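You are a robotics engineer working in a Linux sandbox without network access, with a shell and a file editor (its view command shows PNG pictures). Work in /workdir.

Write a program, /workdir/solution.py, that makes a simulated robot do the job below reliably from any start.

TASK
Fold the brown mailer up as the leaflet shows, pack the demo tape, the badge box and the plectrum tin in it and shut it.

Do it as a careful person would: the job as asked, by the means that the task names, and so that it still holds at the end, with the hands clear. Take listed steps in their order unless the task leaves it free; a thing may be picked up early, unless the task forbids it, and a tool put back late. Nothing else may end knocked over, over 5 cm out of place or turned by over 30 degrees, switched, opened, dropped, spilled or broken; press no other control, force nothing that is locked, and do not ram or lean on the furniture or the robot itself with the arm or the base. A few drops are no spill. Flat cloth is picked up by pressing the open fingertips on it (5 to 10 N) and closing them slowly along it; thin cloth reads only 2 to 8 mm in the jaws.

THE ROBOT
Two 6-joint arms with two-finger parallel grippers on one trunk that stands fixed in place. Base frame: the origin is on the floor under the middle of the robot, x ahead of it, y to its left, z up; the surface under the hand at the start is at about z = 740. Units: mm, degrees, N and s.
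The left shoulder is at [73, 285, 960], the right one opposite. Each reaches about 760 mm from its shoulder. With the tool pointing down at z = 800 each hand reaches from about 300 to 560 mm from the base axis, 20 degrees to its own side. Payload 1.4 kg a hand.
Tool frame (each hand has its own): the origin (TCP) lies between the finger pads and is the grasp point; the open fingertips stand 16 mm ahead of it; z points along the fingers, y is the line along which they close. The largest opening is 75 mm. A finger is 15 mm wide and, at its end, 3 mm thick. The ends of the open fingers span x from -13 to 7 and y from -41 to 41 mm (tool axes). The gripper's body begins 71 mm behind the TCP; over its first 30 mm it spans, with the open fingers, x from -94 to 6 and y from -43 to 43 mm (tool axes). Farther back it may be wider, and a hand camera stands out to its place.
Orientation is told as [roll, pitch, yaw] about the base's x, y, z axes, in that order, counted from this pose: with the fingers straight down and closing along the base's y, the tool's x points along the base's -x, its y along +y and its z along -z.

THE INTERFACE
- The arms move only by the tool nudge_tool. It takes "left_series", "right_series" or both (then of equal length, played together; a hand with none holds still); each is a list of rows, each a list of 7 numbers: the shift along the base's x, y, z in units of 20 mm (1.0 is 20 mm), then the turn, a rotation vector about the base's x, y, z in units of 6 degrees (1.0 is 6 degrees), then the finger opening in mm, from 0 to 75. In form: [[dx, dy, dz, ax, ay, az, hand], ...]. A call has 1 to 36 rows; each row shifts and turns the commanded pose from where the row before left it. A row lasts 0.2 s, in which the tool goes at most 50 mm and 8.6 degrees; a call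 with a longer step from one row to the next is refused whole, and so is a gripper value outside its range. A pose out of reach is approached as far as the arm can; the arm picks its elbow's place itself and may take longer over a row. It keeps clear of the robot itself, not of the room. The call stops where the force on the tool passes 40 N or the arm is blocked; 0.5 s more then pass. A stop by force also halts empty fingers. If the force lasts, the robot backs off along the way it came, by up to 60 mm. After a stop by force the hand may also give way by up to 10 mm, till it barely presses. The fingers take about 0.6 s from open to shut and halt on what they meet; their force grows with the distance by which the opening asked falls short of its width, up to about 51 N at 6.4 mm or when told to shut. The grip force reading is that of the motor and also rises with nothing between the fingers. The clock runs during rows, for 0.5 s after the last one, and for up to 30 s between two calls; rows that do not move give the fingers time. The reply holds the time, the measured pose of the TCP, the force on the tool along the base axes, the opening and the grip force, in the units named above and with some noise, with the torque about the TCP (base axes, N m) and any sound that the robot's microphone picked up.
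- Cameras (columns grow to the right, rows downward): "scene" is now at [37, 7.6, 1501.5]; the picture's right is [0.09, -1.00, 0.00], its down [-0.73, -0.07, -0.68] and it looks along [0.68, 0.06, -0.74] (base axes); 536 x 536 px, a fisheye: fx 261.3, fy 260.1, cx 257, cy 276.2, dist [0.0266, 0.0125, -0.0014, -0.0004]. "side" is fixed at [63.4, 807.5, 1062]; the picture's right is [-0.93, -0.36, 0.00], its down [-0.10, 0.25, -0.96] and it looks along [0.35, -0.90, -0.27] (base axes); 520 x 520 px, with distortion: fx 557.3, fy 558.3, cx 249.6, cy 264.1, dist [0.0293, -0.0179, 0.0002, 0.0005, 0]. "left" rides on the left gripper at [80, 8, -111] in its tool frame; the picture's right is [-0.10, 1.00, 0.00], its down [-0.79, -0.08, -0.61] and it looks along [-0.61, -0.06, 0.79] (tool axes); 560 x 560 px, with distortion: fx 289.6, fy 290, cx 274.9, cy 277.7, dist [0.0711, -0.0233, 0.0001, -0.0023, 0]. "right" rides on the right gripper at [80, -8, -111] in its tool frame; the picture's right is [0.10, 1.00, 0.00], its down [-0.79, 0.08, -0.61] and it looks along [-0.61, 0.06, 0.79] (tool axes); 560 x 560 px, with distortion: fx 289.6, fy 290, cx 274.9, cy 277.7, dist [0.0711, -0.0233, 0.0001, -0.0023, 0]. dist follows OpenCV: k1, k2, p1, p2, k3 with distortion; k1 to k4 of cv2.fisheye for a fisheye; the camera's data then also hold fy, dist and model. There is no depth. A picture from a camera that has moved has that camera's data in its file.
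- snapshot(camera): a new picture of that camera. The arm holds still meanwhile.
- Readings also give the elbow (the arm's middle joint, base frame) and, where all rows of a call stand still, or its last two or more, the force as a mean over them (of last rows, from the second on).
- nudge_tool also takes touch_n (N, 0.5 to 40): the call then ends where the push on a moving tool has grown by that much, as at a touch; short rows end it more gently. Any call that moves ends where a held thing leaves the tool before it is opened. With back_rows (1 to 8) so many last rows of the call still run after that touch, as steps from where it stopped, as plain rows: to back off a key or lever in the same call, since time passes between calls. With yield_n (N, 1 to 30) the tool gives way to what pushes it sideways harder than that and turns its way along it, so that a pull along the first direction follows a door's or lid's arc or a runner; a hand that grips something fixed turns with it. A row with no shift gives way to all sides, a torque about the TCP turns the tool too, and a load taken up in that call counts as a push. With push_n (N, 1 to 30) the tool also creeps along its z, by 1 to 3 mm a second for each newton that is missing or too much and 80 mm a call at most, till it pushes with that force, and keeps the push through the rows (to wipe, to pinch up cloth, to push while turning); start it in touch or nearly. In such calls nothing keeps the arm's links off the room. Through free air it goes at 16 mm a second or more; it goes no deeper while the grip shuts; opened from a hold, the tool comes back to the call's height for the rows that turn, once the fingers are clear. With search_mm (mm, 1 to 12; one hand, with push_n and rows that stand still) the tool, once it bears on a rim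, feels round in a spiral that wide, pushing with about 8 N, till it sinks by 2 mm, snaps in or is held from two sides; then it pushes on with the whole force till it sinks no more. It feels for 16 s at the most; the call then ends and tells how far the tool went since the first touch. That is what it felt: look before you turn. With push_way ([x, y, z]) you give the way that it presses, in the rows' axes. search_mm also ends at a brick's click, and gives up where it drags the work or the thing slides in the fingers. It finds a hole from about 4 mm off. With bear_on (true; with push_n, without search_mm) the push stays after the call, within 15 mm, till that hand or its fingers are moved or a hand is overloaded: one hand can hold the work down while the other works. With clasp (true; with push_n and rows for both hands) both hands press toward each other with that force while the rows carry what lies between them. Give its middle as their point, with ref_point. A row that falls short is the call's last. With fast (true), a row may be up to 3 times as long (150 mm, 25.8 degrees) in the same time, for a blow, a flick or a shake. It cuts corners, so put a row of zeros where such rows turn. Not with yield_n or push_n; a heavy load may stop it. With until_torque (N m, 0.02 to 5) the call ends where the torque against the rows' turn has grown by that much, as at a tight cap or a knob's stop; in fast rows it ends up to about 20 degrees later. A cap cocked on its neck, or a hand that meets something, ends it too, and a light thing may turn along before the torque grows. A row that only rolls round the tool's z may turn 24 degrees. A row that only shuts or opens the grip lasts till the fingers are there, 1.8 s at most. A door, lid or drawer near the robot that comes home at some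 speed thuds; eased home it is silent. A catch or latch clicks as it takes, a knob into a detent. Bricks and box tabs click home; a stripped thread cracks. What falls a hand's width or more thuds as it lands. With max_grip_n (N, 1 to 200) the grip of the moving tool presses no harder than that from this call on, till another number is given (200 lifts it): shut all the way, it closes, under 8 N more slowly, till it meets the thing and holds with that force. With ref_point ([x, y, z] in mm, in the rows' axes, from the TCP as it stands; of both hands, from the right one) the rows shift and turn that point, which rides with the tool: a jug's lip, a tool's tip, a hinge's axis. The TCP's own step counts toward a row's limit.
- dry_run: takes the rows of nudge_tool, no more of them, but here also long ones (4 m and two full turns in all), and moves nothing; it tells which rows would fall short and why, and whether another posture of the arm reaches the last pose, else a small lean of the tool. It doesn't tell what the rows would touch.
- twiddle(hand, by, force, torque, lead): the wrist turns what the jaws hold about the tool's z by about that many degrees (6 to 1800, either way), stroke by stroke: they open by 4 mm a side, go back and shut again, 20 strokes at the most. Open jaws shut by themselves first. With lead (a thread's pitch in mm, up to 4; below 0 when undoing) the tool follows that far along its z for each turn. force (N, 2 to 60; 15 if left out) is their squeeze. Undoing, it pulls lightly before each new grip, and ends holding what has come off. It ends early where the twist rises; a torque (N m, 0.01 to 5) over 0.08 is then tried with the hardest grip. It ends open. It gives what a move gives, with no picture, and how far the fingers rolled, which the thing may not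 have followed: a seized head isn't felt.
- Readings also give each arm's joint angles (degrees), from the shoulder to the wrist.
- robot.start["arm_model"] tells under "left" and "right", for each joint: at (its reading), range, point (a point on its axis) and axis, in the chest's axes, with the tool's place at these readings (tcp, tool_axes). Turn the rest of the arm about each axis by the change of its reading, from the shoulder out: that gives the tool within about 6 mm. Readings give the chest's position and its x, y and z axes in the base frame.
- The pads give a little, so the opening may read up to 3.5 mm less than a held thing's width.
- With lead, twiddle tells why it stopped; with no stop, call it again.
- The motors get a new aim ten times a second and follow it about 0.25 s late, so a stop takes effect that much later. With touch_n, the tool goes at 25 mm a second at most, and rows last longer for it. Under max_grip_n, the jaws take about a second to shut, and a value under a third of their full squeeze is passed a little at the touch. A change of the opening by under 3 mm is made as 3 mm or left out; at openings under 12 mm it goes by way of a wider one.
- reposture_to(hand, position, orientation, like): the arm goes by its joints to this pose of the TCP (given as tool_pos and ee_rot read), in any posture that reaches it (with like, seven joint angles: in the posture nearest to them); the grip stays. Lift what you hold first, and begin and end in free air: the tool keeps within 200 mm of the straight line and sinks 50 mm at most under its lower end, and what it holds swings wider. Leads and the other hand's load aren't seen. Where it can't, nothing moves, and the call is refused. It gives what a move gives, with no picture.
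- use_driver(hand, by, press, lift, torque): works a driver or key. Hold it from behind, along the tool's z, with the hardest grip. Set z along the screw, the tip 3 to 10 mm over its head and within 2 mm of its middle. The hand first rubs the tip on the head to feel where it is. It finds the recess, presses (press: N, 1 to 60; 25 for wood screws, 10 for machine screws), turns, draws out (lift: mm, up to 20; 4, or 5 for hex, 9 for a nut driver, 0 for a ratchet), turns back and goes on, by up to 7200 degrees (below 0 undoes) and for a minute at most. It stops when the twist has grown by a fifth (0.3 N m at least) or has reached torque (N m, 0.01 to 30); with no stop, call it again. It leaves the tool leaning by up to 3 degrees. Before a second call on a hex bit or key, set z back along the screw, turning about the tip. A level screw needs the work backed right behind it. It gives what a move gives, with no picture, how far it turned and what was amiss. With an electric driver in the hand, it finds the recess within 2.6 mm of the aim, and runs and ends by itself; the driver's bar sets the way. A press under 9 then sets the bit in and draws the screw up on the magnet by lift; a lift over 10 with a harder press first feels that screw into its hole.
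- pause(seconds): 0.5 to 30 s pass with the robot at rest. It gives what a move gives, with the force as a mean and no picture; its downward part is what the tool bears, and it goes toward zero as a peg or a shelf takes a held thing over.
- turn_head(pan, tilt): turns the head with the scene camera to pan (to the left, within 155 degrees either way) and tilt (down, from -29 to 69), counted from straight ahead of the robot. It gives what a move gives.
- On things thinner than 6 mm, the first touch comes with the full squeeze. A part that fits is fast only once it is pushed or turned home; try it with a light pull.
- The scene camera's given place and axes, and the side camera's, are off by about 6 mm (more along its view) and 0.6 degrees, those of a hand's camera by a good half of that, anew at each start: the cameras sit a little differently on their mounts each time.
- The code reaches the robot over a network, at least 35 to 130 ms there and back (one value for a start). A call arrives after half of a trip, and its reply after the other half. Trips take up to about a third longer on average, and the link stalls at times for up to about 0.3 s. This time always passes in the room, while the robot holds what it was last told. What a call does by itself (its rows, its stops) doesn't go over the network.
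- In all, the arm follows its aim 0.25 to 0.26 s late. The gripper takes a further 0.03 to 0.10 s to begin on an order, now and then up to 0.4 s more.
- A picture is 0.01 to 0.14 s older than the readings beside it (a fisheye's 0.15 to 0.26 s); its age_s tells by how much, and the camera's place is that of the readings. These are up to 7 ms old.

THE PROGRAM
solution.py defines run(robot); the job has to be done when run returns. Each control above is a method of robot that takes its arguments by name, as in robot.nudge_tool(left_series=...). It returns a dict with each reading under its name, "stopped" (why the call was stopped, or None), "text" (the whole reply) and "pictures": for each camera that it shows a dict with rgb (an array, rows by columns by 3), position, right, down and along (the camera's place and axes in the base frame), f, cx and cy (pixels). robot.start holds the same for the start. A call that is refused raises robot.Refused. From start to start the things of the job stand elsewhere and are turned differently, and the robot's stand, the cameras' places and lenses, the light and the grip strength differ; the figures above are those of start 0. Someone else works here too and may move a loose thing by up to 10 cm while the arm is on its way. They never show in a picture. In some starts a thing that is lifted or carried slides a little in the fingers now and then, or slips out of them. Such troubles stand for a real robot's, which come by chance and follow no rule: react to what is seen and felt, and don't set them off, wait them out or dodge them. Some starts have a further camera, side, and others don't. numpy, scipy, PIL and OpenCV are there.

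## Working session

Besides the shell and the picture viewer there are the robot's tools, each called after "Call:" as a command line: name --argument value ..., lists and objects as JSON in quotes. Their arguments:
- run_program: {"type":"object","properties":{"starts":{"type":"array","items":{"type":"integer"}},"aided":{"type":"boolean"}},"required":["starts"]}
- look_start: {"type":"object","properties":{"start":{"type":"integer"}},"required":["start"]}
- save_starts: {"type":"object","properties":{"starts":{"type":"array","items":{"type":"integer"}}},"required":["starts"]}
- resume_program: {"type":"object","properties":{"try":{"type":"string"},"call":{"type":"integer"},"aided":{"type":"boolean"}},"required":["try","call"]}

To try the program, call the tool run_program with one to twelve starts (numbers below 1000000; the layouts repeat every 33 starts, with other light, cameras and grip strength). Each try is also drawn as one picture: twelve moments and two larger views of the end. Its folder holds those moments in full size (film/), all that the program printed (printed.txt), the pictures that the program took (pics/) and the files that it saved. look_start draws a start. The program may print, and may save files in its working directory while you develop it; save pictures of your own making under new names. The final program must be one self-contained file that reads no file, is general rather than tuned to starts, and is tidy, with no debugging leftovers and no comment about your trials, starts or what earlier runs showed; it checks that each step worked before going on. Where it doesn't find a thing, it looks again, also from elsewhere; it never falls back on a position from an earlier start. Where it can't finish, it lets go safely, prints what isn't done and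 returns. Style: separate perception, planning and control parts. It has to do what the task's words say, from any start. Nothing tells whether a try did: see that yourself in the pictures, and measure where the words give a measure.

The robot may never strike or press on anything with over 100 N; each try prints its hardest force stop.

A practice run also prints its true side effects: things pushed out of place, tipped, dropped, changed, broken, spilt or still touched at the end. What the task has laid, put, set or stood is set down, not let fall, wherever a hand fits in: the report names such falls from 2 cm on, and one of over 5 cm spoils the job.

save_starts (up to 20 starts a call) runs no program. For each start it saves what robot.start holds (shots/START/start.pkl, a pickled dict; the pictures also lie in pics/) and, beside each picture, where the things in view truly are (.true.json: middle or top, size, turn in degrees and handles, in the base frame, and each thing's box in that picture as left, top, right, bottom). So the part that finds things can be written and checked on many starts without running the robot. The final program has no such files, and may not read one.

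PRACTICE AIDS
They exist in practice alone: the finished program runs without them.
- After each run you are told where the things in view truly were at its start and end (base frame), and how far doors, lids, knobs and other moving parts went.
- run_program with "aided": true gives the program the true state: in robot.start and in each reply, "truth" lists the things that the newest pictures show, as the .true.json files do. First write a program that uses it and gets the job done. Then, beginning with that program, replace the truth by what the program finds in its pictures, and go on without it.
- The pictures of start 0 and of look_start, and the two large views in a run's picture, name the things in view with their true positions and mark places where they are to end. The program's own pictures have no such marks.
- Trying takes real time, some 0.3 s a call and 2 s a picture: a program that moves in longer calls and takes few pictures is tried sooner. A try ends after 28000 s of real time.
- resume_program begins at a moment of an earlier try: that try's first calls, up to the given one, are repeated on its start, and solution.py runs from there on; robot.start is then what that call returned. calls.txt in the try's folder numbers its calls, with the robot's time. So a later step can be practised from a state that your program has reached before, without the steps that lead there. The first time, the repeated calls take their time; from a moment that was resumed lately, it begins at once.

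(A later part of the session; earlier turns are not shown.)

```bash
cd /workdir; cat src/b_see.py
```

```text
# ======================================================================================
# Perception: cameras, the mailer's outline, the things to pack, the arms' errors
# ======================================================================================


class Camera:
    """One picture with the pose and the lens of the camera that took it.

    Colours are told as warmth (blue to brown) and greenness (red to green), both counted from the tint of the
    pale table. Where the tint isn't given, the picture's own pale parts tell it.
    """

    def __init__(self, picture, tint=None):
        self.pos = vec(*picture['position'])
        u, _, v = np.linalg.svd(np.column_stack([picture['right'], picture['down'], picture['along']]))
        self.R = u @ v
        self.focal = vec(picture['f'], picture.get('fy', picture['f']))
        self.centre = vec(picture['cx'], picture['cy'])
        self.lens = np.r_[picture.get('dist', ()), np.zeros(5)][:5]
        self.fisheye = picture.get('model') == 'fisheye'
        self.rgb = cv2.GaussianBlur(np.asarray(picture['rgb'], np.float32), (0, 0), 0.7)
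        self.size = vec(*self.rgb.shape[1::-1])
        red, green, blue = cv2.split(self.rgb + 8)
        self.bright = self.rgb.mean(2)
        self.lit = self.bright > 0.45 * np.percentile(self.bright, 80)
        warmth = (red - blue) / (red + blue)
        greenness = 0.42 * warmth + (green - red) / (green + red)
        if tint is None:
            tint = np.percentile(warmth[self.lit], 20), np.median(greenness[self.lit])
        self.tint, self.warmth, self.greenness = tint, warmth - float(tint[0]), greenness - float(tint[1])
        self.clear = np.ones_like(self.bright)

    def posed(self, pos, R):
        other = copy.copy(self)
        other.pos, other.R = pos, R
        return other

    def nudged(self, change):
        """The camera shifted by change[:3] and turned by change[3:]."""
        return self.posed(self.pos + change[:3], rotation(change[3:]) @ self.R)

    def project(self, points):
        x, y, z = np.moveaxis((points - self.pos) @ self.R, -1, 0)
        k = self.lens
        if self.fisheye:
            r = np.hypot(x, y) + 1e-9
            t = np.arctan2(r, z)
            scale = t * np.polyval([k[3], k[2], k[1], k[0], 1], t * t) / r
            u, v = x * scale, y * scale
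        else:
            depth = np.maximum(z, np.hypot(x, y) / 1.55 + 1e-9)
            x, y = x / depth, y / depth
            r2 = x * x + y * y
            scale = 1 + r2 * (k[0] + r2 * (k[1] + r2 * k[4]))
            u = x * scale + 2 * k[2] * x * y + k[3] * (r2 + 2 * x * x)
            v = y * scale + 2 * k[3] * x * y + k[2] * (r2 + 2 * y * y)
        return np.stack([u, v], -1) * self.focal + self.centre

    def shows(self, pixels, border=2):
        return ((pixels > border) & (pixels < self.size - 1 - border)).all(-1)

    def ray(self, pixel):
        """Line of sight through a pixel, found by refining the lens-free guess."""
        slope = (pixel - self.centre) / self.focal
        for _ in range(12):
            slope = slope + (pixel - self.project(self.pos + self.R @ (*slope, 1))) / self.focal
        return self.R @ (*slope, 1)

    def on_level(self, pixel, height):
        ray = self.ray(pixel)
        return self.pos + ray * (height - self.pos[2]) / ray[2]

    def hide(self, balls):
        """Mark the parts of the picture that these balls cover."""
        for *centre, radius in balls:
            sight = centre - self.pos
            distance = np.linalg.norm(sight)
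            if distance > radius + 25 and sight @ self.R[:, 2] > 0.55 * distance:
                side = unit(np.cross(sight, (0.3, 0.5, 0.8)))
                angles = np.linspace(0, 2 * np.pi, 12)
                ring = np.outer(np.cos(angles), side) + np.outer(np.sin(angles), np.cross(side, sight / distance))
                cv2.fillConvexPoly(self.clear, self.project(centre + 1.15 * radius * ring).astype(np.int32), 0)

    @staticmethod
    def read(image, pixels):
        pixels = np.asarray(pixels, np.float32)
        return cv2.remap(image, pixels[..., 0], pixels[..., 1], cv2.INTER_LINEAR)

    def card_evidence(self):
        """Per pixel: 1 where it has the colour of card, -1 where it is pale, 0 where it is dark or gaudy."""
        evidence = np.clip((self.warmth - 0.1) / 0.04, -1, 1)
        evidence[(evidence < 0) & ~self.lit] = 0
        evidence[(abs(self.greenness) > 0.06) | (self.warmth < -0.15)] = 0
        return evidence * self.clear


def least_squares(residuals, start, spread, scale, rounds=3):
    """Robust Gauss-Newton fit, drawn to zero with the given spread. Returns the fit and its information."""
    x = np.array(start, float)
    for _ in range(rounds):
        r = residuals(x)
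        J = np.column_stack([(residuals(x + step) - r) / 0.01 for step in 0.01 * np.eye(len(x))])
        weights = 1 / (1 + (r / scale) ** 2)
        information = J.T @ (J * weights[:, None])
        x -= np.linalg.solve(information + np.diag(spread ** -2.0), J.T @ (weights * r) + x / spread ** 2)
    return x, information


class Rim:
    """Points along the edges of all panels, and a raster of each panel, in the blank's own frame."""
    SPACING, RASTER = 5.0, 320

    def __init__(self):
        points, tangents, owners, self.rasters = [], [], [], {}
        for index, (name, panel) in enumerate(PANELS.items()):
            outline = np.array(panel[3], float)
            if cv2.contourArea(outline.astype(np.float32), True) < 0:
                outline = outline[::-1]
            for a, b in zip(outline, np.roll(outline, -1, 0)):
                length = np.linalg.norm(b - a)
                for along in np.arange(4, length - 3, self.SPACING):
                    points.append((*(a + (b - a) * along / length), 0))
                    tangents.append((*(b - a) / length, 0))
                    owners.append(index)
            raster = np.zeros((2 * self.RASTER, 2 * self.RASTER), np.uint8)
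            cv2.fillPoly(raster, [np.round(outline + self.RASTER).astype(np.int32)], 1)
            self.rasters[name] = cv2.dilate(raster, np.ones((3, 3), np.uint8)) > 0
        self.points, self.tangents, self.owners = map(np.array, (points, tangents, owners))

    @staticmethod
    def carried(mailer, owners, local, shifted=True):
        R, p = map(np.array, zip(*(mailer.frame(name) for name in PANELS)))
        return np.einsum('nij,nj->ni', R[owners], local) + shifted * p[owners]

    def covers(self, mailer, eye, points):
        """Whether the line of sight through each point meets the mailer anywhere."""
        hit = np.zeros(len(points), bool)
        for name, raster in self.rasters.items():
            R, p = mailer.frame(name)
            origin, rays = (eye - p) @ R, (points - eye) @ R
            for face in (-CARD / 2, CARD / 2):
                reach = (face - origin[2]) / (rays[:, 2] + 1e-9)
                cells = np.clip(origin[:2] + rays[:, :2] * reach[:, None] + self.RASTER + 0.5, 0, 2 * self.RASTER - 1)
                hit |= raster[cells[:, 1].astype(int), cells[:, 0].astype(int)] & (reach > 0)
        return hit

    def outline(self, mailer, camera):
        """The rim points on the mailer's silhouette: their panels, places in them and outward ways in the picture."""
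        points = self.carried(mailer, self.owners, self.points)
        tangents = self.carried(mailer, self.owners, self.tangents, False)
        outward = self.carried(mailer, self.owners, np.cross(self.tangents, UP), False)
        normals = self.carried(mailer, self.owners, np.tile(UP, (len(points), 1)), False)
        sight = points - camera.pos
        across = np.cross(tangents, sight / np.linalg.norm(sight, axis=1, keepdims=True))
        width = np.linalg.norm(across, axis=1, keepdims=True)
        across *= np.sign((across * outward).sum(1, keepdims=True)) / (width + 1e-9)
        face = np.sign((across * normals).sum(1, keepdims=True)) * CARD / 2
        points = points + face * normals
        pixels = camera.project(points)
        keep = (width[:, 0] > 0.35) & camera.shows(pixels, 4) & (camera.read(camera.clear, pixels[None])[0] > 0.5)
        for gap in (2.5, 7):
            keep[keep] = ~self.covers(mailer, camera.pos, (points + gap * across)[keep])
        ways = (camera.project(points + tangents) - pixels)[:, ::-1] * (1, -1)
        ways *= np.sign((ways * (camera.project(points + across) - pixels)).sum(1, keepdims=True))
        ways /= np.linalg.norm(ways, axis=1, keepdims=True) + 1e-9
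        return self.owners[keep], (self.points + face * UP)[keep], ways[keep]


RIM = Rim()
GOOD_FIT = 0.62
LABEL = ((-0.47, 0.1), (0.05, 0.95))


def strongest_step(steps, pixels, ways, offsets):
    """Where each row of step strengths peaks, as pixels, with the peak's height. Near peaks are favoured."""
    rows = np.arange(len(steps))
    best = np.clip((steps * (1 - 0.4 * (offsets / offsets[-1]) ** 2)).argmax(1), 1, len(offsets) - 2)
    before, peak, after = steps[rows, best - 1], steps[rows, best], steps[rows, best + 1]
    fine = np.clip((before - after) / (2 * (before - 2 * peak + after) - 1e-9), -1, 1)
    return pixels + ways * (offsets[best] + fine * (offsets[1] - offsets[0]))[:, None], peak


def card_edges(camera, pixels, ways, reach):
    """Search outward through each pixel for the step from card to a pale ground."""
    offsets = np.arange(-reach, reach + 0.1, 0.5)
    line = pixels[:, None] + ways[:, None] * offsets[:, None]
    inside, outside = line - 1.2 * ways[:, None], line + 1.2 * ways[:, None]
    steps = camera.read(camera.warmth, inside) - camera.read(camera.warmth, outside)
    beyond = line + 3.5 * ways[:, None]
    pale = camera.read(camera.bright, beyond) > 0.8 * camera.read(camera.bright, line - 3.5 * ways[:, None])
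    found, strength = strongest_step(steps * pale * camera.shows(beyond), pixels, ways, offsets)
    return found, strength > 0.06


@dataclass
class Fit:
    """Result of fitting the mailer's outline to pictures."""
    mailer: Mailer
    cameras: list
    information: np.ndarray
    matched: int
    expected: int

    @property
    def share(self):
        return self.matched / max(self.expected, 1)


def fit_outline(mailer, cameras, camera_spreads, place_spread=(0, 0), angle_spreads=None, reaches=(16, 9, 5, 3, 2)):
    """Adjust the mailer's place, some of its creases and the cameras' poses till its outline fits the pictures.

    Each spread tells how far the given value may be off: (mm, degrees) for a pose, degrees for a crease.
    The reaches are the search ranges of the rounds, in pixels.
    """
    creases = angle_spreads or {}
    spread = np.concatenate([np.repeat(s, 3) for s in camera_spreads]
                            + [np.repeat(place_spread, (2, 1)), list(creases.values())]) + 1e-4
    count = 6 * len(cameras)

    def model(x):
        moved = mailer.placed(*(mailer.pos[:2] + x[count:count + 2]), mailer.yaw + x[count + 2])
        moved = moved.bent({name: mailer.angles[name] + change for name, change in zip(creases, x[count + 3:])})
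        return moved, [camera.nudged(x[6 * k:6 * k + 6]) for k, camera in enumerate(cameras)]

    def residuals(x):
        moved, eyes = model(x)
        return np.concatenate([((eye.project(RIM.carried(moved, owners, local)) - found) * ways).sum(1)
                               for eye, (owners, local, ways, found) in zip(eyes, matches)])

    x = np.zeros(len(spread))
    for reach in reaches:
        moved, eyes = model(x)
        matches, expected = [], 0
        for eye in eyes:
            owners, local, ways = RIM.outline(moved, eye)
            found, good = np.zeros((0, 2)), np.zeros(0, bool)
            if len(owners):
                found, good = card_edges(eye, eye.project(RIM.carried(moved, owners, local)), ways, reach)
            matches.append((owners[good], local[good], ways[good], found[good]))
            expected += len(good)
        x, information = least_squares(residuals, x, spread, max(reach / 5, 0.5), 2)
    return Fit(*model(x), information, int((abs(residuals(x)) < 1.2).sum()), expected)


def find_mailer(camera, mailer, turns, within):
    """Search the table for the mailer as it is folded: turned by one of the turns and within so many mm.

    Returns it with the share of it that was seen as card.
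    """
    step, half = 5, 90
    x, y = np.meshgrid(np.arange(40, 860, step), np.arange(-720, 720, step), indexing='ij')
    grid = np.stack([x, y, np.full(x.shape, TABLE)], -1)
    pixels = camera.project(grid)
    evidence = np.pad(camera.read(camera.card_evidence(), pixels) * camera.shows(pixels), half)
    allowed = (np.linalg.norm(grid - mailer.pos, axis=-1) < within) & (x > 160) & (x < 660)
    best = (-np.inf,)
    for turn in turns:
        turned = mailer.placed(*mailer.pos[:2], mailer.yaw + turn)
        shape = np.zeros((2 * half + 1, 2 * half + 1), np.float32)
        for name in PANELS:
            sight = turned.corners(name) - camera.pos
            shadow = camera.pos + sight * (TABLE - camera.pos[2]) / sight[:, 2:] - mailer.pos
            cv2.fillPoly(shape, [np.round((shadow[:, 1::-1] / step + half) * 16).astype(np.int32)], 1, shift=4)
        scores = np.where(allowed, cv2.matchTemplate(evidence, shape, cv2.TM_CCORR) / shape.sum(), -1)
        cell = np.unravel_index(scores.argmax(), scores.shape)
        best = max(best, (scores[cell], *grid[cell][:2], wrap(turned.yaw)))
    return mailer.placed(*best[1:]), best[0]


def locate_camera(camera, blank):
    """Fit of a camera's true pose to the flat blank, whose place is known."""
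    seen, _ = find_mailer(camera, blank, range(-12, 13, 3), 130)
    T = rot_z(blank.yaw - seen.yaw)
    start = camera.posed(blank.pos + T @ (camera.pos - seen.pos), T @ camera.R)
    return fit_outline(blank, [start], [(15, 3)], reaches=(24, 16, 9, 5, 3, 2))


class Silhouettes:
    """Rates guesses of the mailer by how much card, and how little else, they cover in some pictures."""

    def __init__(self, cameras, centre):
        self.cameras = cameras
        self.evidence = []
        for camera in cameras:
            evidence = camera.card_evidence()[::2, ::2]
            pixel_area = (2 * np.linalg.norm(camera.pos - centre) / camera.focal[0]) ** 2
            self.evidence.append(np.where(evidence > 0, evidence, 2 * evidence) * pixel_area)

    def score(self, mailer):
        """The area in square mm."""
        corners = [mailer.corners(name) for name in PANELS]
        cuts = np.cumsum([len(c) for c in corners])[:-1]
        total = 0.0
        for camera, evidence in zip(self.cameras, self.evidence):
            mask = np.zeros(evidence.shape, np.uint8)
            for outline in np.split(np.round(camera.project(np.vstack(corners)) * 8).astype(np.int32), cuts):
                cv2.fillPoly(mask, [outline], 1, shift=4)
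            total += evidence[mask > 0].sum()
        return total

    def best_angles(self, mailer, ranges):
        """Search each crease through its range. Where the pictures can't tell, the angle stays."""
        for crease, (low, high) in [*ranges.items()] * min(len(ranges), 2):
            now = mailer.angles[crease]
            best = max([now, *np.arange(low, high + 1, 6)],
                       key=lambda angle: self.score(mailer.bent({crease: angle})) - 6 * abs(angle - now))
            mailer = mailer.bent({crease: best})
        return mailer


def read_mailer(guesses, cameras, ranges, slack=(12, 4)):
    """The mailer as the pictures show it. The first camera is the head's.

    The creases named in ranges are searched; where no guess fits, the table around it is searched too.
    """
    silhouettes = Silhouettes(cameras, guesses[0].pos)
    spreads = [(1.0, 0.12)] * len(cameras)

    def refined(guess):
        loose = {**{crease: 2 for crease in ('front', 'back', 'lid')}, **dict.fromkeys(ranges, 8)}
        loose = {crease: spread for crease, spread in loose.items() if crease in ranges or guess.angles[crease]}
        fit = fit_outline(guess, cameras, spreads, slack, loose)
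        searched = silhouettes.best_angles(fit.mailer, ranges)
        if any(abs(searched.angles[crease] - fit.mailer.angles[crease]) > 5 for crease in ranges):
            fit = fit_outline(searched, cameras, spreads, slack, loose)
        return fit

    fits = []
    for guess in guesses:
        fits.append(refined(guess))
        if fits[-1].share < GOOD_FIT:
            fits.append(refined(find_mailer(cameras[0], guess, range(-28, 29, 4), 140)[0]))
        if fits[-1].share >= GOOD_FIT:
            break
    return max(fits, key=lambda fit: silhouettes.score(fit.mailer))


def coloured_part(name):
    """Corners, as shares of a thing's size, of the part of it that its colour gives away."""
    if name == TAPE:
        return np.array([(x, -0.5, z) for x in LABEL[0] for z in LABEL[1]])
    blunt = 0.5 - (4.0 if name == TIN else 1.0) / SIZES[name]
    quarter = [(0.5, blunt[1]), (blunt[0], 0.5)]
    return np.array([(a * x, b * y, z) for x, y in quarter for a in (1, -1) for b in (1, -1) for z in (0.1, 0.95)])


def colour_blobs(camera, name):
    """Convex outlines of the patches that have a thing's colour."""
    smooth = 1.2 if name == TAPE else 0.4
    warmth, greenness = (cv2.GaussianBlur(image, (0, 0), smooth) for image in (camera.warmth, camera.greenness))
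    mask = {BADGE: warmth < -0.2, TIN: greenness < -0.085, TAPE: greenness > 0.035}[name] & (camera.bright > 14)
    mask = cv2.morphologyEx(mask.astype(np.uint8), cv2.MORPH_CLOSE, np.ones((3, 3), np.uint8))
    mask = cv2.morphologyEx(mask, cv2.MORPH_OPEN, np.ones((2 if camera.fisheye else 3,) * 2, np.uint8))
    contours = cv2.findContours(mask, cv2.RETR_EXTERNAL, cv2.CHAIN_APPROX_SIMPLE)[0]
    return [cv2.convexHull(contour)[:, 0].astype(float) for contour in contours if cv2.contourArea(contour) > 25]


def find_item(camera, name, near=None, floor=TABLE):
    """A thing as it stands in a picture, or None. With near, only within 150 mm of that place."""
    part = coloured_part(name)
    angles = np.linspace(0, 2 * np.pi, 24, endpoint=False)
    ways = np.array([np.cos(angles), np.sin(angles)])
    best, least = None, 2.5
    for blob in colour_blobs(camera, name):
        middle = camera.on_level(blob.mean(0), floor + part[:, 2].mean() * SIZES[name][2])
        ahead = (middle - camera.pos) @ camera.R[:, 2] > 0
        if not (ahead and 100 < middle[0] < 760 and abs(middle[1]) < 680):
            continue
        if near is not None and np.linalg.norm((middle - near)[:2]) > 150:
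            continue
        extent = (blob @ ways).max(0) + 0.4
        scale = np.linalg.norm(middle - camera.pos) / camera.focal[0]
        for yaw in range(0, 360 if name == TAPE else 180, 30):
            def guess(x):
                return Item(name, vec(middle[0] + x[0], middle[1] + x[1], floor), yaw + x[2])

            def misfit(x):
                return ((camera.project(guess(x).at(part)) @ ways).max(0) - extent) * scale

            x, _ = least_squares(misfit, ZERO, vec(60, 60, 40), 8, 3)
            x, _ = least_squares(misfit, x, vec(60, 60, 40), 1.5, 3)
            item, error = guess(x), abs(misfit(x)).mean()
            if error < least and (name != TAPE or (camera.pos - item.foot) @ rot_z(item.yaw)[:, 1] < 0):
                best, least = item, error
    return best


def bare_table(camera, place, radius):
    """Whether the table is there, and pale all over, around a place."""
    angles = np.linspace(0, 2 * np.pi, 16, endpoint=False)
    ring = np.c_[np.cos(angles), np.sin(angles), 0 * angles]
    pixels = camera.project(place + radius * np.array([ring, ring / 2]))
    return bool((camera.read(camera.warmth, pixels) < 0.08).all() and
                (camera.read(camera.bright, pixels) > 0.33 * np.percentile(camera.bright, 80)).all())


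class ArmErrors:
    """How an arm and its camera truly stand, given its readings.

    Each term has a typical value and a spread: the joints' zeros, their sag per N m, the play of their gears,
    the shift and the tilt of the arm's foot, and the shift and the turn of the camera on its mount.
    """
    TERMS = {'zero': (np.zeros(6), vec(0.4, 0.6, 0.5, 2.0, 1.5, 2.2)),
             'sag': (vec(0, 0.05, 0.07, 0.47, 0.42, 0), vec(0.001, 0.02, 0.04, 0.15, 0.17, 0.001)),
             'play': (vec(0.15, 0.05, 0.02, 0.04, 0.05, 0.04), np.full(6, 0.015)),
             'shift': (vec(6, -1, -3), vec(7, 3, 3.5)),
             'tilt': (vec(0, -0.95, 0), vec(0.25, 0.3, 0.001)),
             'camera shift': (ZERO, np.full(3, 2.7)),
             'camera turn': (ZERO, np.full(3, 0.2))}
    TYPICAL, SPREAD = (np.concatenate(column) for column in zip(*TERMS.values()))

    def __init__(self, hand, change=0.0):
        self.hand = hand
        cuts = np.cumsum([len(typical) for typical, _ in self.TERMS.values()])[:-1]
        self.terms = dict(zip(self.TERMS, np.split(self.TYPICAL + change, cuts)))
        self.tilt = rotation(self.terms['tilt'])

    def _offsets(self, q, flanks):
        return self.terms['zero'] + self.terms['sag'] * weight_torques(self.hand, q) - self.terms['play'] * flanks

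    def true_pose(self, q, flanks):
        """Pose of the TCP at these readings; flanks tells which way each joint last moved."""
        p, R = forward(self.hand, q + self._offsets(q, flanks))
        foot = shoulder(self.hand)
        return foot + self.terms['shift'] + self.tilt @ (p - foot), self.tilt @ R

    def readings_for(self, p, R, flanks):
        """Joint readings at which the TCP truly has this pose, or None."""
        foot = shoulder(self.hand)
        q = inverse(self.hand, foot + (p - foot - self.terms['shift']) @ self.tilt, self.tilt.T @ R)
        return None if q is None else q - self._offsets(q - self.terms['zero'], flanks)

    def camera_pose(self, shot):
        p, R = self.true_pose(shot.q, shot.flanks)
        return p + R @ (shot.mount + self.terms['camera shift']), R @ rotation(self.terms['camera turn']) @ shot.axes


@dataclass
class Shot:
    """A hand camera's picture with the arm's readings and the camera's given place on the tool."""
    hand: str
    camera: Camera
    q: np.ndarray
    flanks: np.ndarray
    mount: np.ndarray
    axes: np.ndarray


def calibrate(blank, shots):
    """Both arms' errors and the blank's exact place, from pictures of the flat blank.

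    Also returns how many pictures of the poorer hand agree with the result.
    """
    sightings = []
    for shot in shots:
        fit = locate_camera(shot.camera, blank)
        if fit.matched > 50 and fit.share > 0.6:
            doubt = 9 * np.linalg.inv(fit.information[:6, :6] + 1e-6 * np.eye(6)) + np.diag([0.09] * 3 + [0.0025] * 3)
            sightings.append((shot, fit.cameras[0], np.linalg.cholesky(np.linalg.inv(doubt)).T))

    def unpack(x):
        return {hand: ArmErrors(hand, change) for hand, change in zip(SIDE, np.split(x[3:], 2))}

    def residuals(x):
        errors, T, rows = unpack(x), rot_z(x[2]), [np.zeros(0)]
        for shot, seen, weight in sightings:
            p, R = errors[shot.hand].camera_pose(shot)
            seen_at = blank.pos + (*x[:2], 0) + T @ (seen.pos - blank.pos)
            rows.append(weight @ np.r_[p - seen_at, rotvec_of(R @ (T @ seen.R).T)])
        return np.concatenate(rows)

    spread = np.r_[12, 12, 1.5, ArmErrors.SPREAD, ArmErrors.SPREAD]
    x, _ = least_squares(residuals, np.zeros(len(spread)), spread, 60, 2)
    x, _ = least_squares(residuals, x, spread, 2, 3)
    agree = abs(residuals(x)).reshape(-1, 6).max(1) < 3.5
    count = min(sum(good and shot.hand == hand for good, (shot, _, _) in zip(agree, sightings)) for hand in SIDE)
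    return unpack(x), blank.placed(*(blank.pos[:2] + x[:2]), blank.yaw + x[2]), count
```

```bash
cd /workdir; cat dev/ctl.py; cat dev/geo.py; cat dev/g1.py; cat dev/base.py
```

```text
import pickle,builtins,time,re
_LOG=open('log.txt','w')
def print(*a,**k): builtins.print(*a,**k,file=_LOG,flush=True)
np.set_printoptions(precision=1,suppress=True,linewidth=200)
def pose(r,h):
    return np.array(r[h+'_tool_pos']), Rot.from_euler('xyz',r[h+'_ee_rot'],degrees=True).as_matrix()@R0
def grav(h,q):
    p,R,P=fk(h,q,True); s=SG[h]; W=P[3]
    coms=[(P[0]+P[1])/2,(P[1]+P[2])/2,(P[2]+P[3])/2,W+R@[0,0,70]]; ms=[1.4,1.0,0.5,1.0]
    n=Rz(-s*q[0])@[0,1,0]; a5=Rz(-s*q[0])@Ry(q[1]+q[2]+q[3])@[-s,0,0]
    t=[0]
    for j in range(3): t.append(sum(np.cross(coms[k]-P[j],[0,0,-9.81*ms[k]])@n for k in range(j,4))/1000)
    t.append(np.cross(coms[3]-W,[0,0,-9.81])@a5/1000); t.append(0)
    return np.array(t)
def jac(h,q,t=(0,0,0)):
    p,R,P=fk(h,q,True); s=SG[h]; p=p+R@np.array(t,float)
    n=Rz(-s*q[0])@[0,1,0]; a5=Rz(-s*q[0])@Ry(q[1]+q[2]+q[3])@[-s,0,0]
    ax=np.array([[0,0,-s],n,n,n,a5,R@Rx(-90*s)@[0,1,0]]); at=np.array([[60,300*s,960],P[0],P[1],P[2],P[3],P[3]])
    return np.r_[np.cross(ax,p-at).T/1000,ax.T]
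FRIC=V(.26,.7,.45,.35,.45,.4)
KP=V(85,85,85,11,11,11)
TIP=V(0,0,16); ZERO=np.zeros(3)
OTHER={'left':'right','right':'left'}; HAND={1:'left',-1:'right'}
CAL31={'left':(V(0.01,1.30,-1.25,1.34,1.20,-0.57),V(0,-0.07,0.21,0.13,-0.12,0)),'right':(V(0,0.88,-0.28,1.43,1.26,1.60),V(0,0.01,0.01,0.63,0.03,0))}
class Halt(Exception): pass
class Way:
    def __init__(s,p,R,w=None,F=ZERO,M=ZERO,step=30,n=None,pad=0,free=False,at=None):
        if at is not None: M=M+np.cross(at-p,F)/1000
        s.p,s.R,s.w,s.load,s.step,s.n,s.pad,s.free=np.array(p,float),R,w,np.r_[F,M],step,n,pad,free
class Arm:
    def __init__(s,h,r):
        s.h=h; s.off,s.sag=CAL31[h]; s.dp=V(5,0,0); s.read(r); s.w=r[h+'_width']; s.reset(r)
    def reset(s,r):
        s.cmd=pose(r,s.h); s.goal=s.q.copy(); s.load=np.zeros(6); s.dir=np.zeros(6); s.tip=TIP
    def read(s,r):
        s.q=ik(s.h,*pose(r,s.h)); s.F=np.array(r[s.h+'_force']); s.M=np.array(r[s.h+'_ft_torque']); s.width=r[s.h+'_width']
    def true(s,q=None,t=TIP):
        q=s.q if q is None else q
        p,R=fk(s.h,q+s.off+s.sag*grav(s.h,q)); return p+s.dp+R@t,R
    def solve(s,p,R,t=TIP):
        q=ik(s.h,p-s.dp-R@t,R); return q-s.off-s.sag*grav(s.h,q-s.off)
    def plan(s,ways):
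        out=[]
        for wp in ways:
            w0=s.w; w1=w0 if wp.w is None else wp.w; tip=lambda u: TIP+[0,wp.pad*(w0+(w1-w0)*u)/2,0]
            qa=s.goal; p0,Ra=s.true(qa,tip(0)); rv=Rot.from_matrix(wp.R@Ra.T).as_rotvec()
            qb=s.solve(wp.p,wp.R,tip(1))
            n=wp.n or int(max(np.linalg.norm(wp.p-p0)/(45 if wp.free else wp.step),np.degrees(np.linalg.norm(rv))/7.5))+1
            for k in range(1,n+1):
                u=k/n
                q=qa+(qb-qa)*u if wp.free else s.solve(p0+(wp.p-p0)*u,Rot.from_rotvec(rv*u).as_matrix()@Ra,tip(u))
                s.dir=np.clip(s.dir+(q-s.goal)/.15,-1,1); s.goal=q
                out.append((q+FRIC*s.dir+np.degrees(jac(s.h,q,tip(u)).T@(s.load+(wp.load-s.load)*u)/KP),w0+(w1-w0)*u if wp.pad else w1))
            s.load,s.w,s.tip=wp.load,w1,tip(1)
        return out
    def poses(s,qs):
        out=[]; p0,Ra=s.cmd
        for p,R,w in qs:
            rv=Rot.from_matrix(R@Ra.T).as_rotvec(); n=int(max(np.linalg.norm(p-p0)/49.5,np.degrees(np.linalg.norm(rv))/8.55))+1
            out+=[(p0+(p-p0)*k/n,Rot.from_rotvec(rv*k/n).as_matrix()@Ra,w) for k in range(1,n+1)]; p0,Ra=p,R
        return out
    def rows(s,ps):
        out=[]
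        for p,R,w in ps:
            out.append([float(x) for x in (*((p-s.cmd[0])/20),*(np.degrees(Rot.from_matrix(R@s.cmd[1].T).as_rotvec())/6),w)]); s.cmd=(p,R)
        return out
NAMES={'front':'front wall','back':'back wall','lid':'lid','flap':'tuck flap'}
for s_,n_ in ((1,'right'),(-1,'left')):
    for k_,v_ in dict(fear='front ear',bear='back ear',outer='outer wall',top='wall top',inner='inner wall',wing='lid wing').items(): NAMES[k_,s_]=n_+' '+v_
def short(k): return k if isinstance(k,str) else k[0]+'+-'[k[1]<0]
class Bot:
    def __init__(s,robot):
        s.robot=robot; s.r=robot.start; s.n=0; s.T={}; s.arm={h:Arm(h,s.r) for h in SG}; s.note(s.r); s.t0=time.time(); s.states={}; s.mem={}
        if s.r['clock']>0:
            import glob
            for f in sorted(glob.glob('/workdir/runs/*/state.pkl'))[::-1]:
                st=pickle.load(open(f,'rb')); key=(s.r['clock'],tuple(s.r['left_tool_pos']),tuple(s.r['right_tool_pos']))
                k=sorted([k for k in st if abs(k[0]-key[0])<1.5 and np.allclose(k[1:],key[1:],atol=.8)],key=lambda k:abs(k[0]-key[0]))
                if k:
                    d=pickle.loads(st[k[0]]); s.n=d['n']; s.T=d['T']; s.mem=d.get('mem',{})
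                    for h in SG: s.arm[h].__dict__.update(d[h])
                    print('resumed',f,s.n); break
    def keep(s):
        s.states[(s.r['clock'],tuple(s.r['left_tool_pos']),tuple(s.r['right_tool_pos']))]=pickle.dumps(dict(n=s.n,T=s.T,mem=s.mem,**{h:s.arm[h].__dict__ for h in SG}))
        pickle.dump(s.states,open('state.pkl','wb'))
    def note(s,r):
        for t in r.get('truth',[]): s.T[t['name'].replace('brown mailer ','')]=t
    def truth(s):
        t=s.T['brown mailer']
        return Mailer(*t['centre'][:2],t['yaw'],{k:s.T[n]['now'] for k,n in NAMES.items() if n in s.T})
    def tr(s):
        m=s.truth(); t=s.T['brown mailer']; seen={t['name'].replace('brown mailer ','') for t in s.r.get('truth',[])}
        a={short(k)+'?'*(NAMES[k] not in seen):round(v) for k,v in m.ang.items() if abs(v)>=.5}; old=getattr(s,'_a',{}); s._a=a
        return '[%d %d %d%s] '%(*m.pos[:2],m.yaw,' T%d'%t['tilt'] if t['tilt'] else '')+' '.join(f'{k}={v}' for k,v in a.items() if old.get(k)!=v)
    def do(s,h,ways,hold=0,**kw): return s.go(hold,kw,**{h:ways})
    def go(s,hold=0,kw={},**ways):
        todo={h:[(*fk(h,q),w) for q,w in s.arm[h].plan(ws)] for h,ws in ways.items()}; rows=ways; bad=[]; extra=hold
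        for h in todo:
            for p,R,w in todo[h]:
                c=p+R@V(88,0,-122)
                if c[0]<185 and c[2]<872 and abs(c[1])<420: bad=['CAM',c]
        while todo:
            todo={h:s.arm[h].poses(ps) for h,ps in todo.items()}; n=max(map(len,todo.values()))+extra; extra=0
            todo={h:ps+ps[-1:]*(n-len(ps)) for h,ps in todo.items()}; before={h:(*a.cmd,a.w) for h,a in s.arm.items()}
            s.r=s.robot.nudge_tool(**{h+'_series':s.arm[h].rows(ps[:36]) for h,ps in todo.items()},**kw); s.n+=1; stop=s.r['stopped']
            bad+=[l[-110:] for l in s.r['text'].split('\n') if 'reach' in l or 'ound' in l or 'heard' in l or 'click' in l]
            if 'out of reach' in s.r['text'] or stop and 'held thing' not in stop: break
            k=36
            if stop:
                k=min(int(re.search(r'row (\d+)',stop).group(1)),n); bad.append(f'left@{k}')
                todo={h:todo[h][k:] or todo[h][-1:] if h in todo else [before[h]] for h in SG}
                for h,a in s.arm.items(): a.cmd=pose(s.r,h)
                if len(bad)>12: break
            else: todo={h:ps[k:] for h,ps in todo.items() if ps[k:]}
        s.note(s.r)
        for h,a in s.arm.items(): a.read(s.r)
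        m=s.truth(); I=lambda v:'('+','.join('%.0f'%x for x in v)+')'
        out=[]
        for h in rows:
            a=s.arm[h]; p,R=a.true(t=a.tip); pg,Rg=a.true(a.goal,a.tip); loc=lambda v:v@Rz(m.yaw)
            out.append(f'{h[0]}{I(loc(p-m.pos))} F{I(loc(a.F))} e{I(loc(p-pg))} r{I(loc(np.degrees(Rot.from_matrix(R@Rg.T).as_rotvec())))} w{a.width:.1f}')
        print(s.n,*out,s.tr(),(s.r['stopped'] or '')[:200],bad or '')
        if s.r['stopped'] or 'out of reach' in s.r['text']:
            for h in SG: s.arm[h].reset(s.r)
        s.keep()
        if (s.r['stopped'] and 'held thing' not in s.r['stopped']) or 'out of reach' in s.r['text']: raise Halt
        return s.r
    def snap(s,cam):
        r=s.robot.snapshot(camera=cam); s.n+=1; s.note(r); return r
    def rest(s,t):
        s.r=s.robot.pause(seconds=t); s.n+=1; s.note(s.r); print(s.n,'rest',t,s.tr()); s.keep()
    def done(s):
        s._a={}; print('END',s.tr(),'real %.0f sim %.0f'%(time.time()-s.t0,s.r['clock']))
def aim(h,p,tilt=0,roll=0):
    a=np.degrees(np.arctan2(p[1]-300*SG[h],p[0]-60))
    return (np.array(p,float),Rz(a)@Ry(-tilt)@R0@Rz(roll))
def park(h,w=None): return Way(*aim(h,[300,SG[h]*360,950]),w=w,free=True)
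def V(*a): return np.array(a,float)
def unit(v): return np.asarray(v,float)/np.linalg.norm(v)
def turn(axis,a): return Rot.from_rotvec(np.radians(a)*unit(axis)).as_matrix()
TABLE=740.; CARD=2.7; UP=V(0,0,1)
def both(half): return half+[(-x,y) for x,y in half[::-1]]
PANELS={'base':(None,None,0,both([(90.5,-56.5),(90.5,56.5)])),
 'front':('base',(0,-1),56.5,both([(3.6,-120.7),(6.7,-122.8),(9.5,-129.5),(86.3,-129.5),(86.3,-56.5)])),
 'back':('base',(0,1),56.5,both([(86.3,56.5),(86.3,129.5)])),
 'lid':('back',(0,1),129.5,both([(80,129.5),(80,239)])),
 'flap':('lid',(0,1),239,both([(75,239),(75,282.5),(70,297),(60,303),(52,304.2)]))}
for s in (1,-1):
    for name,parent,d,poly in (
        ('fear','front',87.5,[(87.5,-128),(114.3,-125.8),(139.5,-112),(139.5,-64.3),(135.8,-60.3),(87.5,-60.3)]),
        ('bear','back',87.5,[(87.5,128),(114.3,125.8),(139.5,112),(139.5,64.3),(135.8,60.3),(87.5,60.3)]),
        ('outer','base',90.5,[(90.5,-58),(164,-58),(164,58),(90.5,58)]),
        ('top',('outer',s),164,[(164,-55),(170.5,-55),(170.5,55),(164,55)]),
        ('inner',('top',s),170.5,[(170.5,-54),(242.5,-51),(242.5,-41),(244.5,-38.5),(244.5,-21),(242.5,-19),(242.5,19),(244.5,21),(244.5,38.5),(242.5,41),(242.5,51),(170.5,54)]),
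        ('wing','lid',80,[(80,133.8),(90,135.5),(100,139),(111,146),(122.5,155.8),(133.8,168.8),(142.6,180.5),(142.6,212),(80,232.5)])):
        PANELS[name,s]=(parent,(s,0),d,[(s*x,y) for x,y in poly])
class Mailer:
    def __init__(s,x,y,yaw,ang=None):
        s.pos=V(x,y,TABLE+CARD/2); s.yaw=yaw; s.R=Rz(yaw); s.ang={k:0. for k in PANELS}; s.ang.update(ang or {})
    def bent(s,ang):
        m=Mailer(0,0,s.yaw,{**s.ang,**ang}); m.pos,m.R=s.pos,s.R; return m
    def tipped(s,k,a,lift=0):
        _,u,d,_=PANELS[k]; m=s.bent({}); o=s.at('base',*(d*V(*u))); T=turn(np.cross(UP,s.way('base',*u)),a)
        m.R=T@s.R; m.pos=o+T@(s.pos-o)+UP*lift; return m
    def frame(s,k='base'):
        parent,u,d,_=PANELS[k]
        if parent is None: return s.R,s.pos
        R,p=s.frame(parent); u=V(*u,0); T=turn(np.cross(u,UP),s.ang[k])
        return R@T,p+R@(d*u-T@(d*u))
    def at(s,k,x,y,z=0):
        R,p=s.frame(k); return p+R@V(x,y,z)
    def way(s,k,x,y,z=0): return s.frame(k)[0]@V(x,y,z)
    def pinch(s,k,xy,back,cam):
        z=-unit(s.way(k,*back)); x=s.way(k,*cam); x=unit(x-z*(x@z))
        return s.at(k,*xy),np.c_[x,np.cross(z,x),z]
def hand(back,cam):
    z=-unit(back); x=unit(cam-z*(np.asarray(cam)@z)); return np.c_[x,np.cross(z,x),z]
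def cs(a): return np.cos(np.radians(a)),np.sin(np.radians(a))
for h_ in SG: CAL31[h_]=(np.zeros(6),np.zeros(6))
def stow(h,w=None): return Way(*aim(h,[330,SG[h]*400,1100],30),w=w,free=True)
def travel(b,h,p,R,w):
    a=b.arm[h]; qa=a.goal; qb=a.solve(p,R); z0=a.true(qa)[0][2]; n=int(abs(qb-qa).max()/25)+1; out=[]
    for k in range(1,n):
        pp,RR=a.true(qa+(qb-qa)*k/n); q=pp.copy(); q[2]=max(pp[2],min(z0,p[2]))
        if fit(h,q,RR)>2: out.append(Way(q,RR,w,free=True))
    return out+[Way(p,R,w,free=True)]
def views(h,c,n,rng):
    s=SG[h]; out=[]
    while len(out)<n:
        p=V(rng.uniform(300,520),s*rng.uniform(-60,260),rng.uniform(850,900)); t=rng.uniform(0,65); az=rng.uniform(0,360)
        R=hand(V(cs(az)[0]*cs(t)[1],cs(az)[1]*cs(t)[1],cs(t)[0]),V(*cs(rng.uniform(0,360)),0))
        if fit(h,p,R)<12: continue
        cam=p+R@V(80,0,-127); d=R@V(-.61,0,.79)
        if d[2]>-.6 or cam[2]<880 or cam[0]<200 or (p+R@V(-95,0,-64))[2]<840: continue
        hit=cam+d*(740-cam[2])/d[2]
        if np.linalg.norm(hit[:2]-c)<130: out.append((p,R,ik(h,p-R@TIP,R)))
    seq=[min(out,key=lambda o:abs(o[2][5]))]; out=[o for o in out if o is not seq[0]]
    while out:
        o=min(out,key=lambda o:abs(o[2]-seq[-1][2]).max()); seq.append(o); out=[u for u in out if u is not o]
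    return seq
def run(robot):
    b=Bot(robot); rec=[]
    for a in b.arm.values(): a.dp=ZERO
    m=b.T['brown mailer']
    b.go(1,left=[stow('left',75)],right=[stow('right',75)]); robot.turn_head(pan=0,tilt=62)
    first={c:b.snap(c)['pictures'][c] for c in ('scene','left','right')}; T=dict(b.T); r0={k:v for k,v in b.r.items() if k!='pictures'}
    try:
      for h in SG:
        for i,(p,R,q) in enumerate(views(h,V(*m['centre'][:2]),22,np.random.default_rng(1))):
            a=b.arm[h]; q0=a.goal.copy()
            b.do(h,travel(b,h,p,R,(75,30)[i%2]),2); r=b.snap(h)
            rec.append(dict(h=h,m=b.T['brown mailer'],pic=r['pictures'][h],r={k:v for k,v in b.r.items() if k!='pictures'},goal=a.goal.copy(),q0=q0,cmd=a.cmd,dir=a.dir.copy()))
        b.do(h,[stow(h)])
    except Halt: pass
    pickle.dump(dict(rec=rec,first=first,T=T,r0=r0,start={k:v for k,v in robot.start.items() if k!='pictures'}),open('rec.pkl','wb')); b.done()
import pickle,builtins
_LOG=open('log.txt','w')
def print(*a,**k): builtins.print(*a,**k,file=_LOG,flush=True)
np.set_printoptions(precision=1,suppress=True,linewidth=200)
def pose(r,h):
    return np.array(r[h+'_tool_pos']), Rot.from_euler('xyz',r[h+'_ee_rot'],degrees=True).as_matrix()@R0
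class Bot:
    def __init__(s,robot):
        s.robot=robot; s.r=robot.start; s.w={h:s.r[h+'_width'] for h in SG}; s.n=0; s.log=[]
        s.cmd={h:s.pose(h) for h in SG}; s.T={}; s.note(s.r)
    def note(s,r):
        for t in r.get('truth',[]): s.T[t['name'].replace('brown mailer ','')]=t
    def pose(s,h): return pose(s.r,h)
    def path(s,verbose=True,step=30,ang=7,hold=0,**kw):
        rows={}
        for h in SG:
            if h in kw:
                way=kw.pop(h); p0,Rr=s.cmd[h]; out=[]
                for wp in way:
                    p,R=np.array(wp[0],float),wp[1]
                    if len(wp)>2: s.w[h]=wp[2]
                    rv=np.degrees(Rot.from_matrix(R@Rr.T).as_rotvec()); d=p-p0
                    n=int(max(np.linalg.norm(d)/step,np.linalg.norm(rv)/ang))+1
                    out+=[[*(d/20/n),*(rv/6/n),s.w[h]]]*n
                    p0,Rr=p,R
                rows[h]=out; s.cmd[h]=(p0,Rr)
        n=max(map(len,rows.values()))+hold
        for h in rows: rows[h]+=[[0]*6+[s.w[h]]]*(n-len(rows[h]))
        for i in range(0,n,36):
            s.r=s.robot.nudge_tool(**{h+'_series':[[float(x) for x in r] for r in rows[h][i:i+36]] for h in rows},**kw); s.n+=1
            if s.r['stopped']: break
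        if verbose:
            for h in rows:
                p,R=s.pose(h)
                print(s.n,h[0],p,'F',np.array(s.r[h+'_force']),'e',(p-s.cmd[h][0]),tr(s.r),(s.r['stopped'] or '')[:60],[l[-110:] for l in s.r['text'].split('\n') if ':' not in l or 'reach' in l or 'sound' in l or 'heard' in l] or '')
        s.note(s.r)
        if s.r['stopped']:
            for h in rows: s.cmd[h]=s.pose(h)
        return s.r
    def snap(s,cam):
        r=s.robot.snapshot(camera=cam); s.n+=1; s.last=r; s.note(r)
        s.log.append((s.r,r))
        print('  ',s.n,cam,tr(r))
        return r
    def save(s,name='log.pkl'):
        pickle.dump(s.log,open(name,'wb'))
def aim(h,p,tilt=0,roll=0):
    a=np.degrees(np.arctan2(p[1]-300*SG[h],p[0]-60))
    return (p,Rz(a)@Ry(-tilt)@R0@Rz(roll))

def tr(r):
    return ' '.join([''.join(w[0] for w in t['name'][13:].split())+'=%.0f'%t['now'] for t in r.get('truth',[]) if abs(t.get('now',0))>0.5]+[str((t['centre'],t['yaw'],t['tilt'])).replace('.0','') for t in r.get('truth',[]) if t['name']=='brown mailer'])
```

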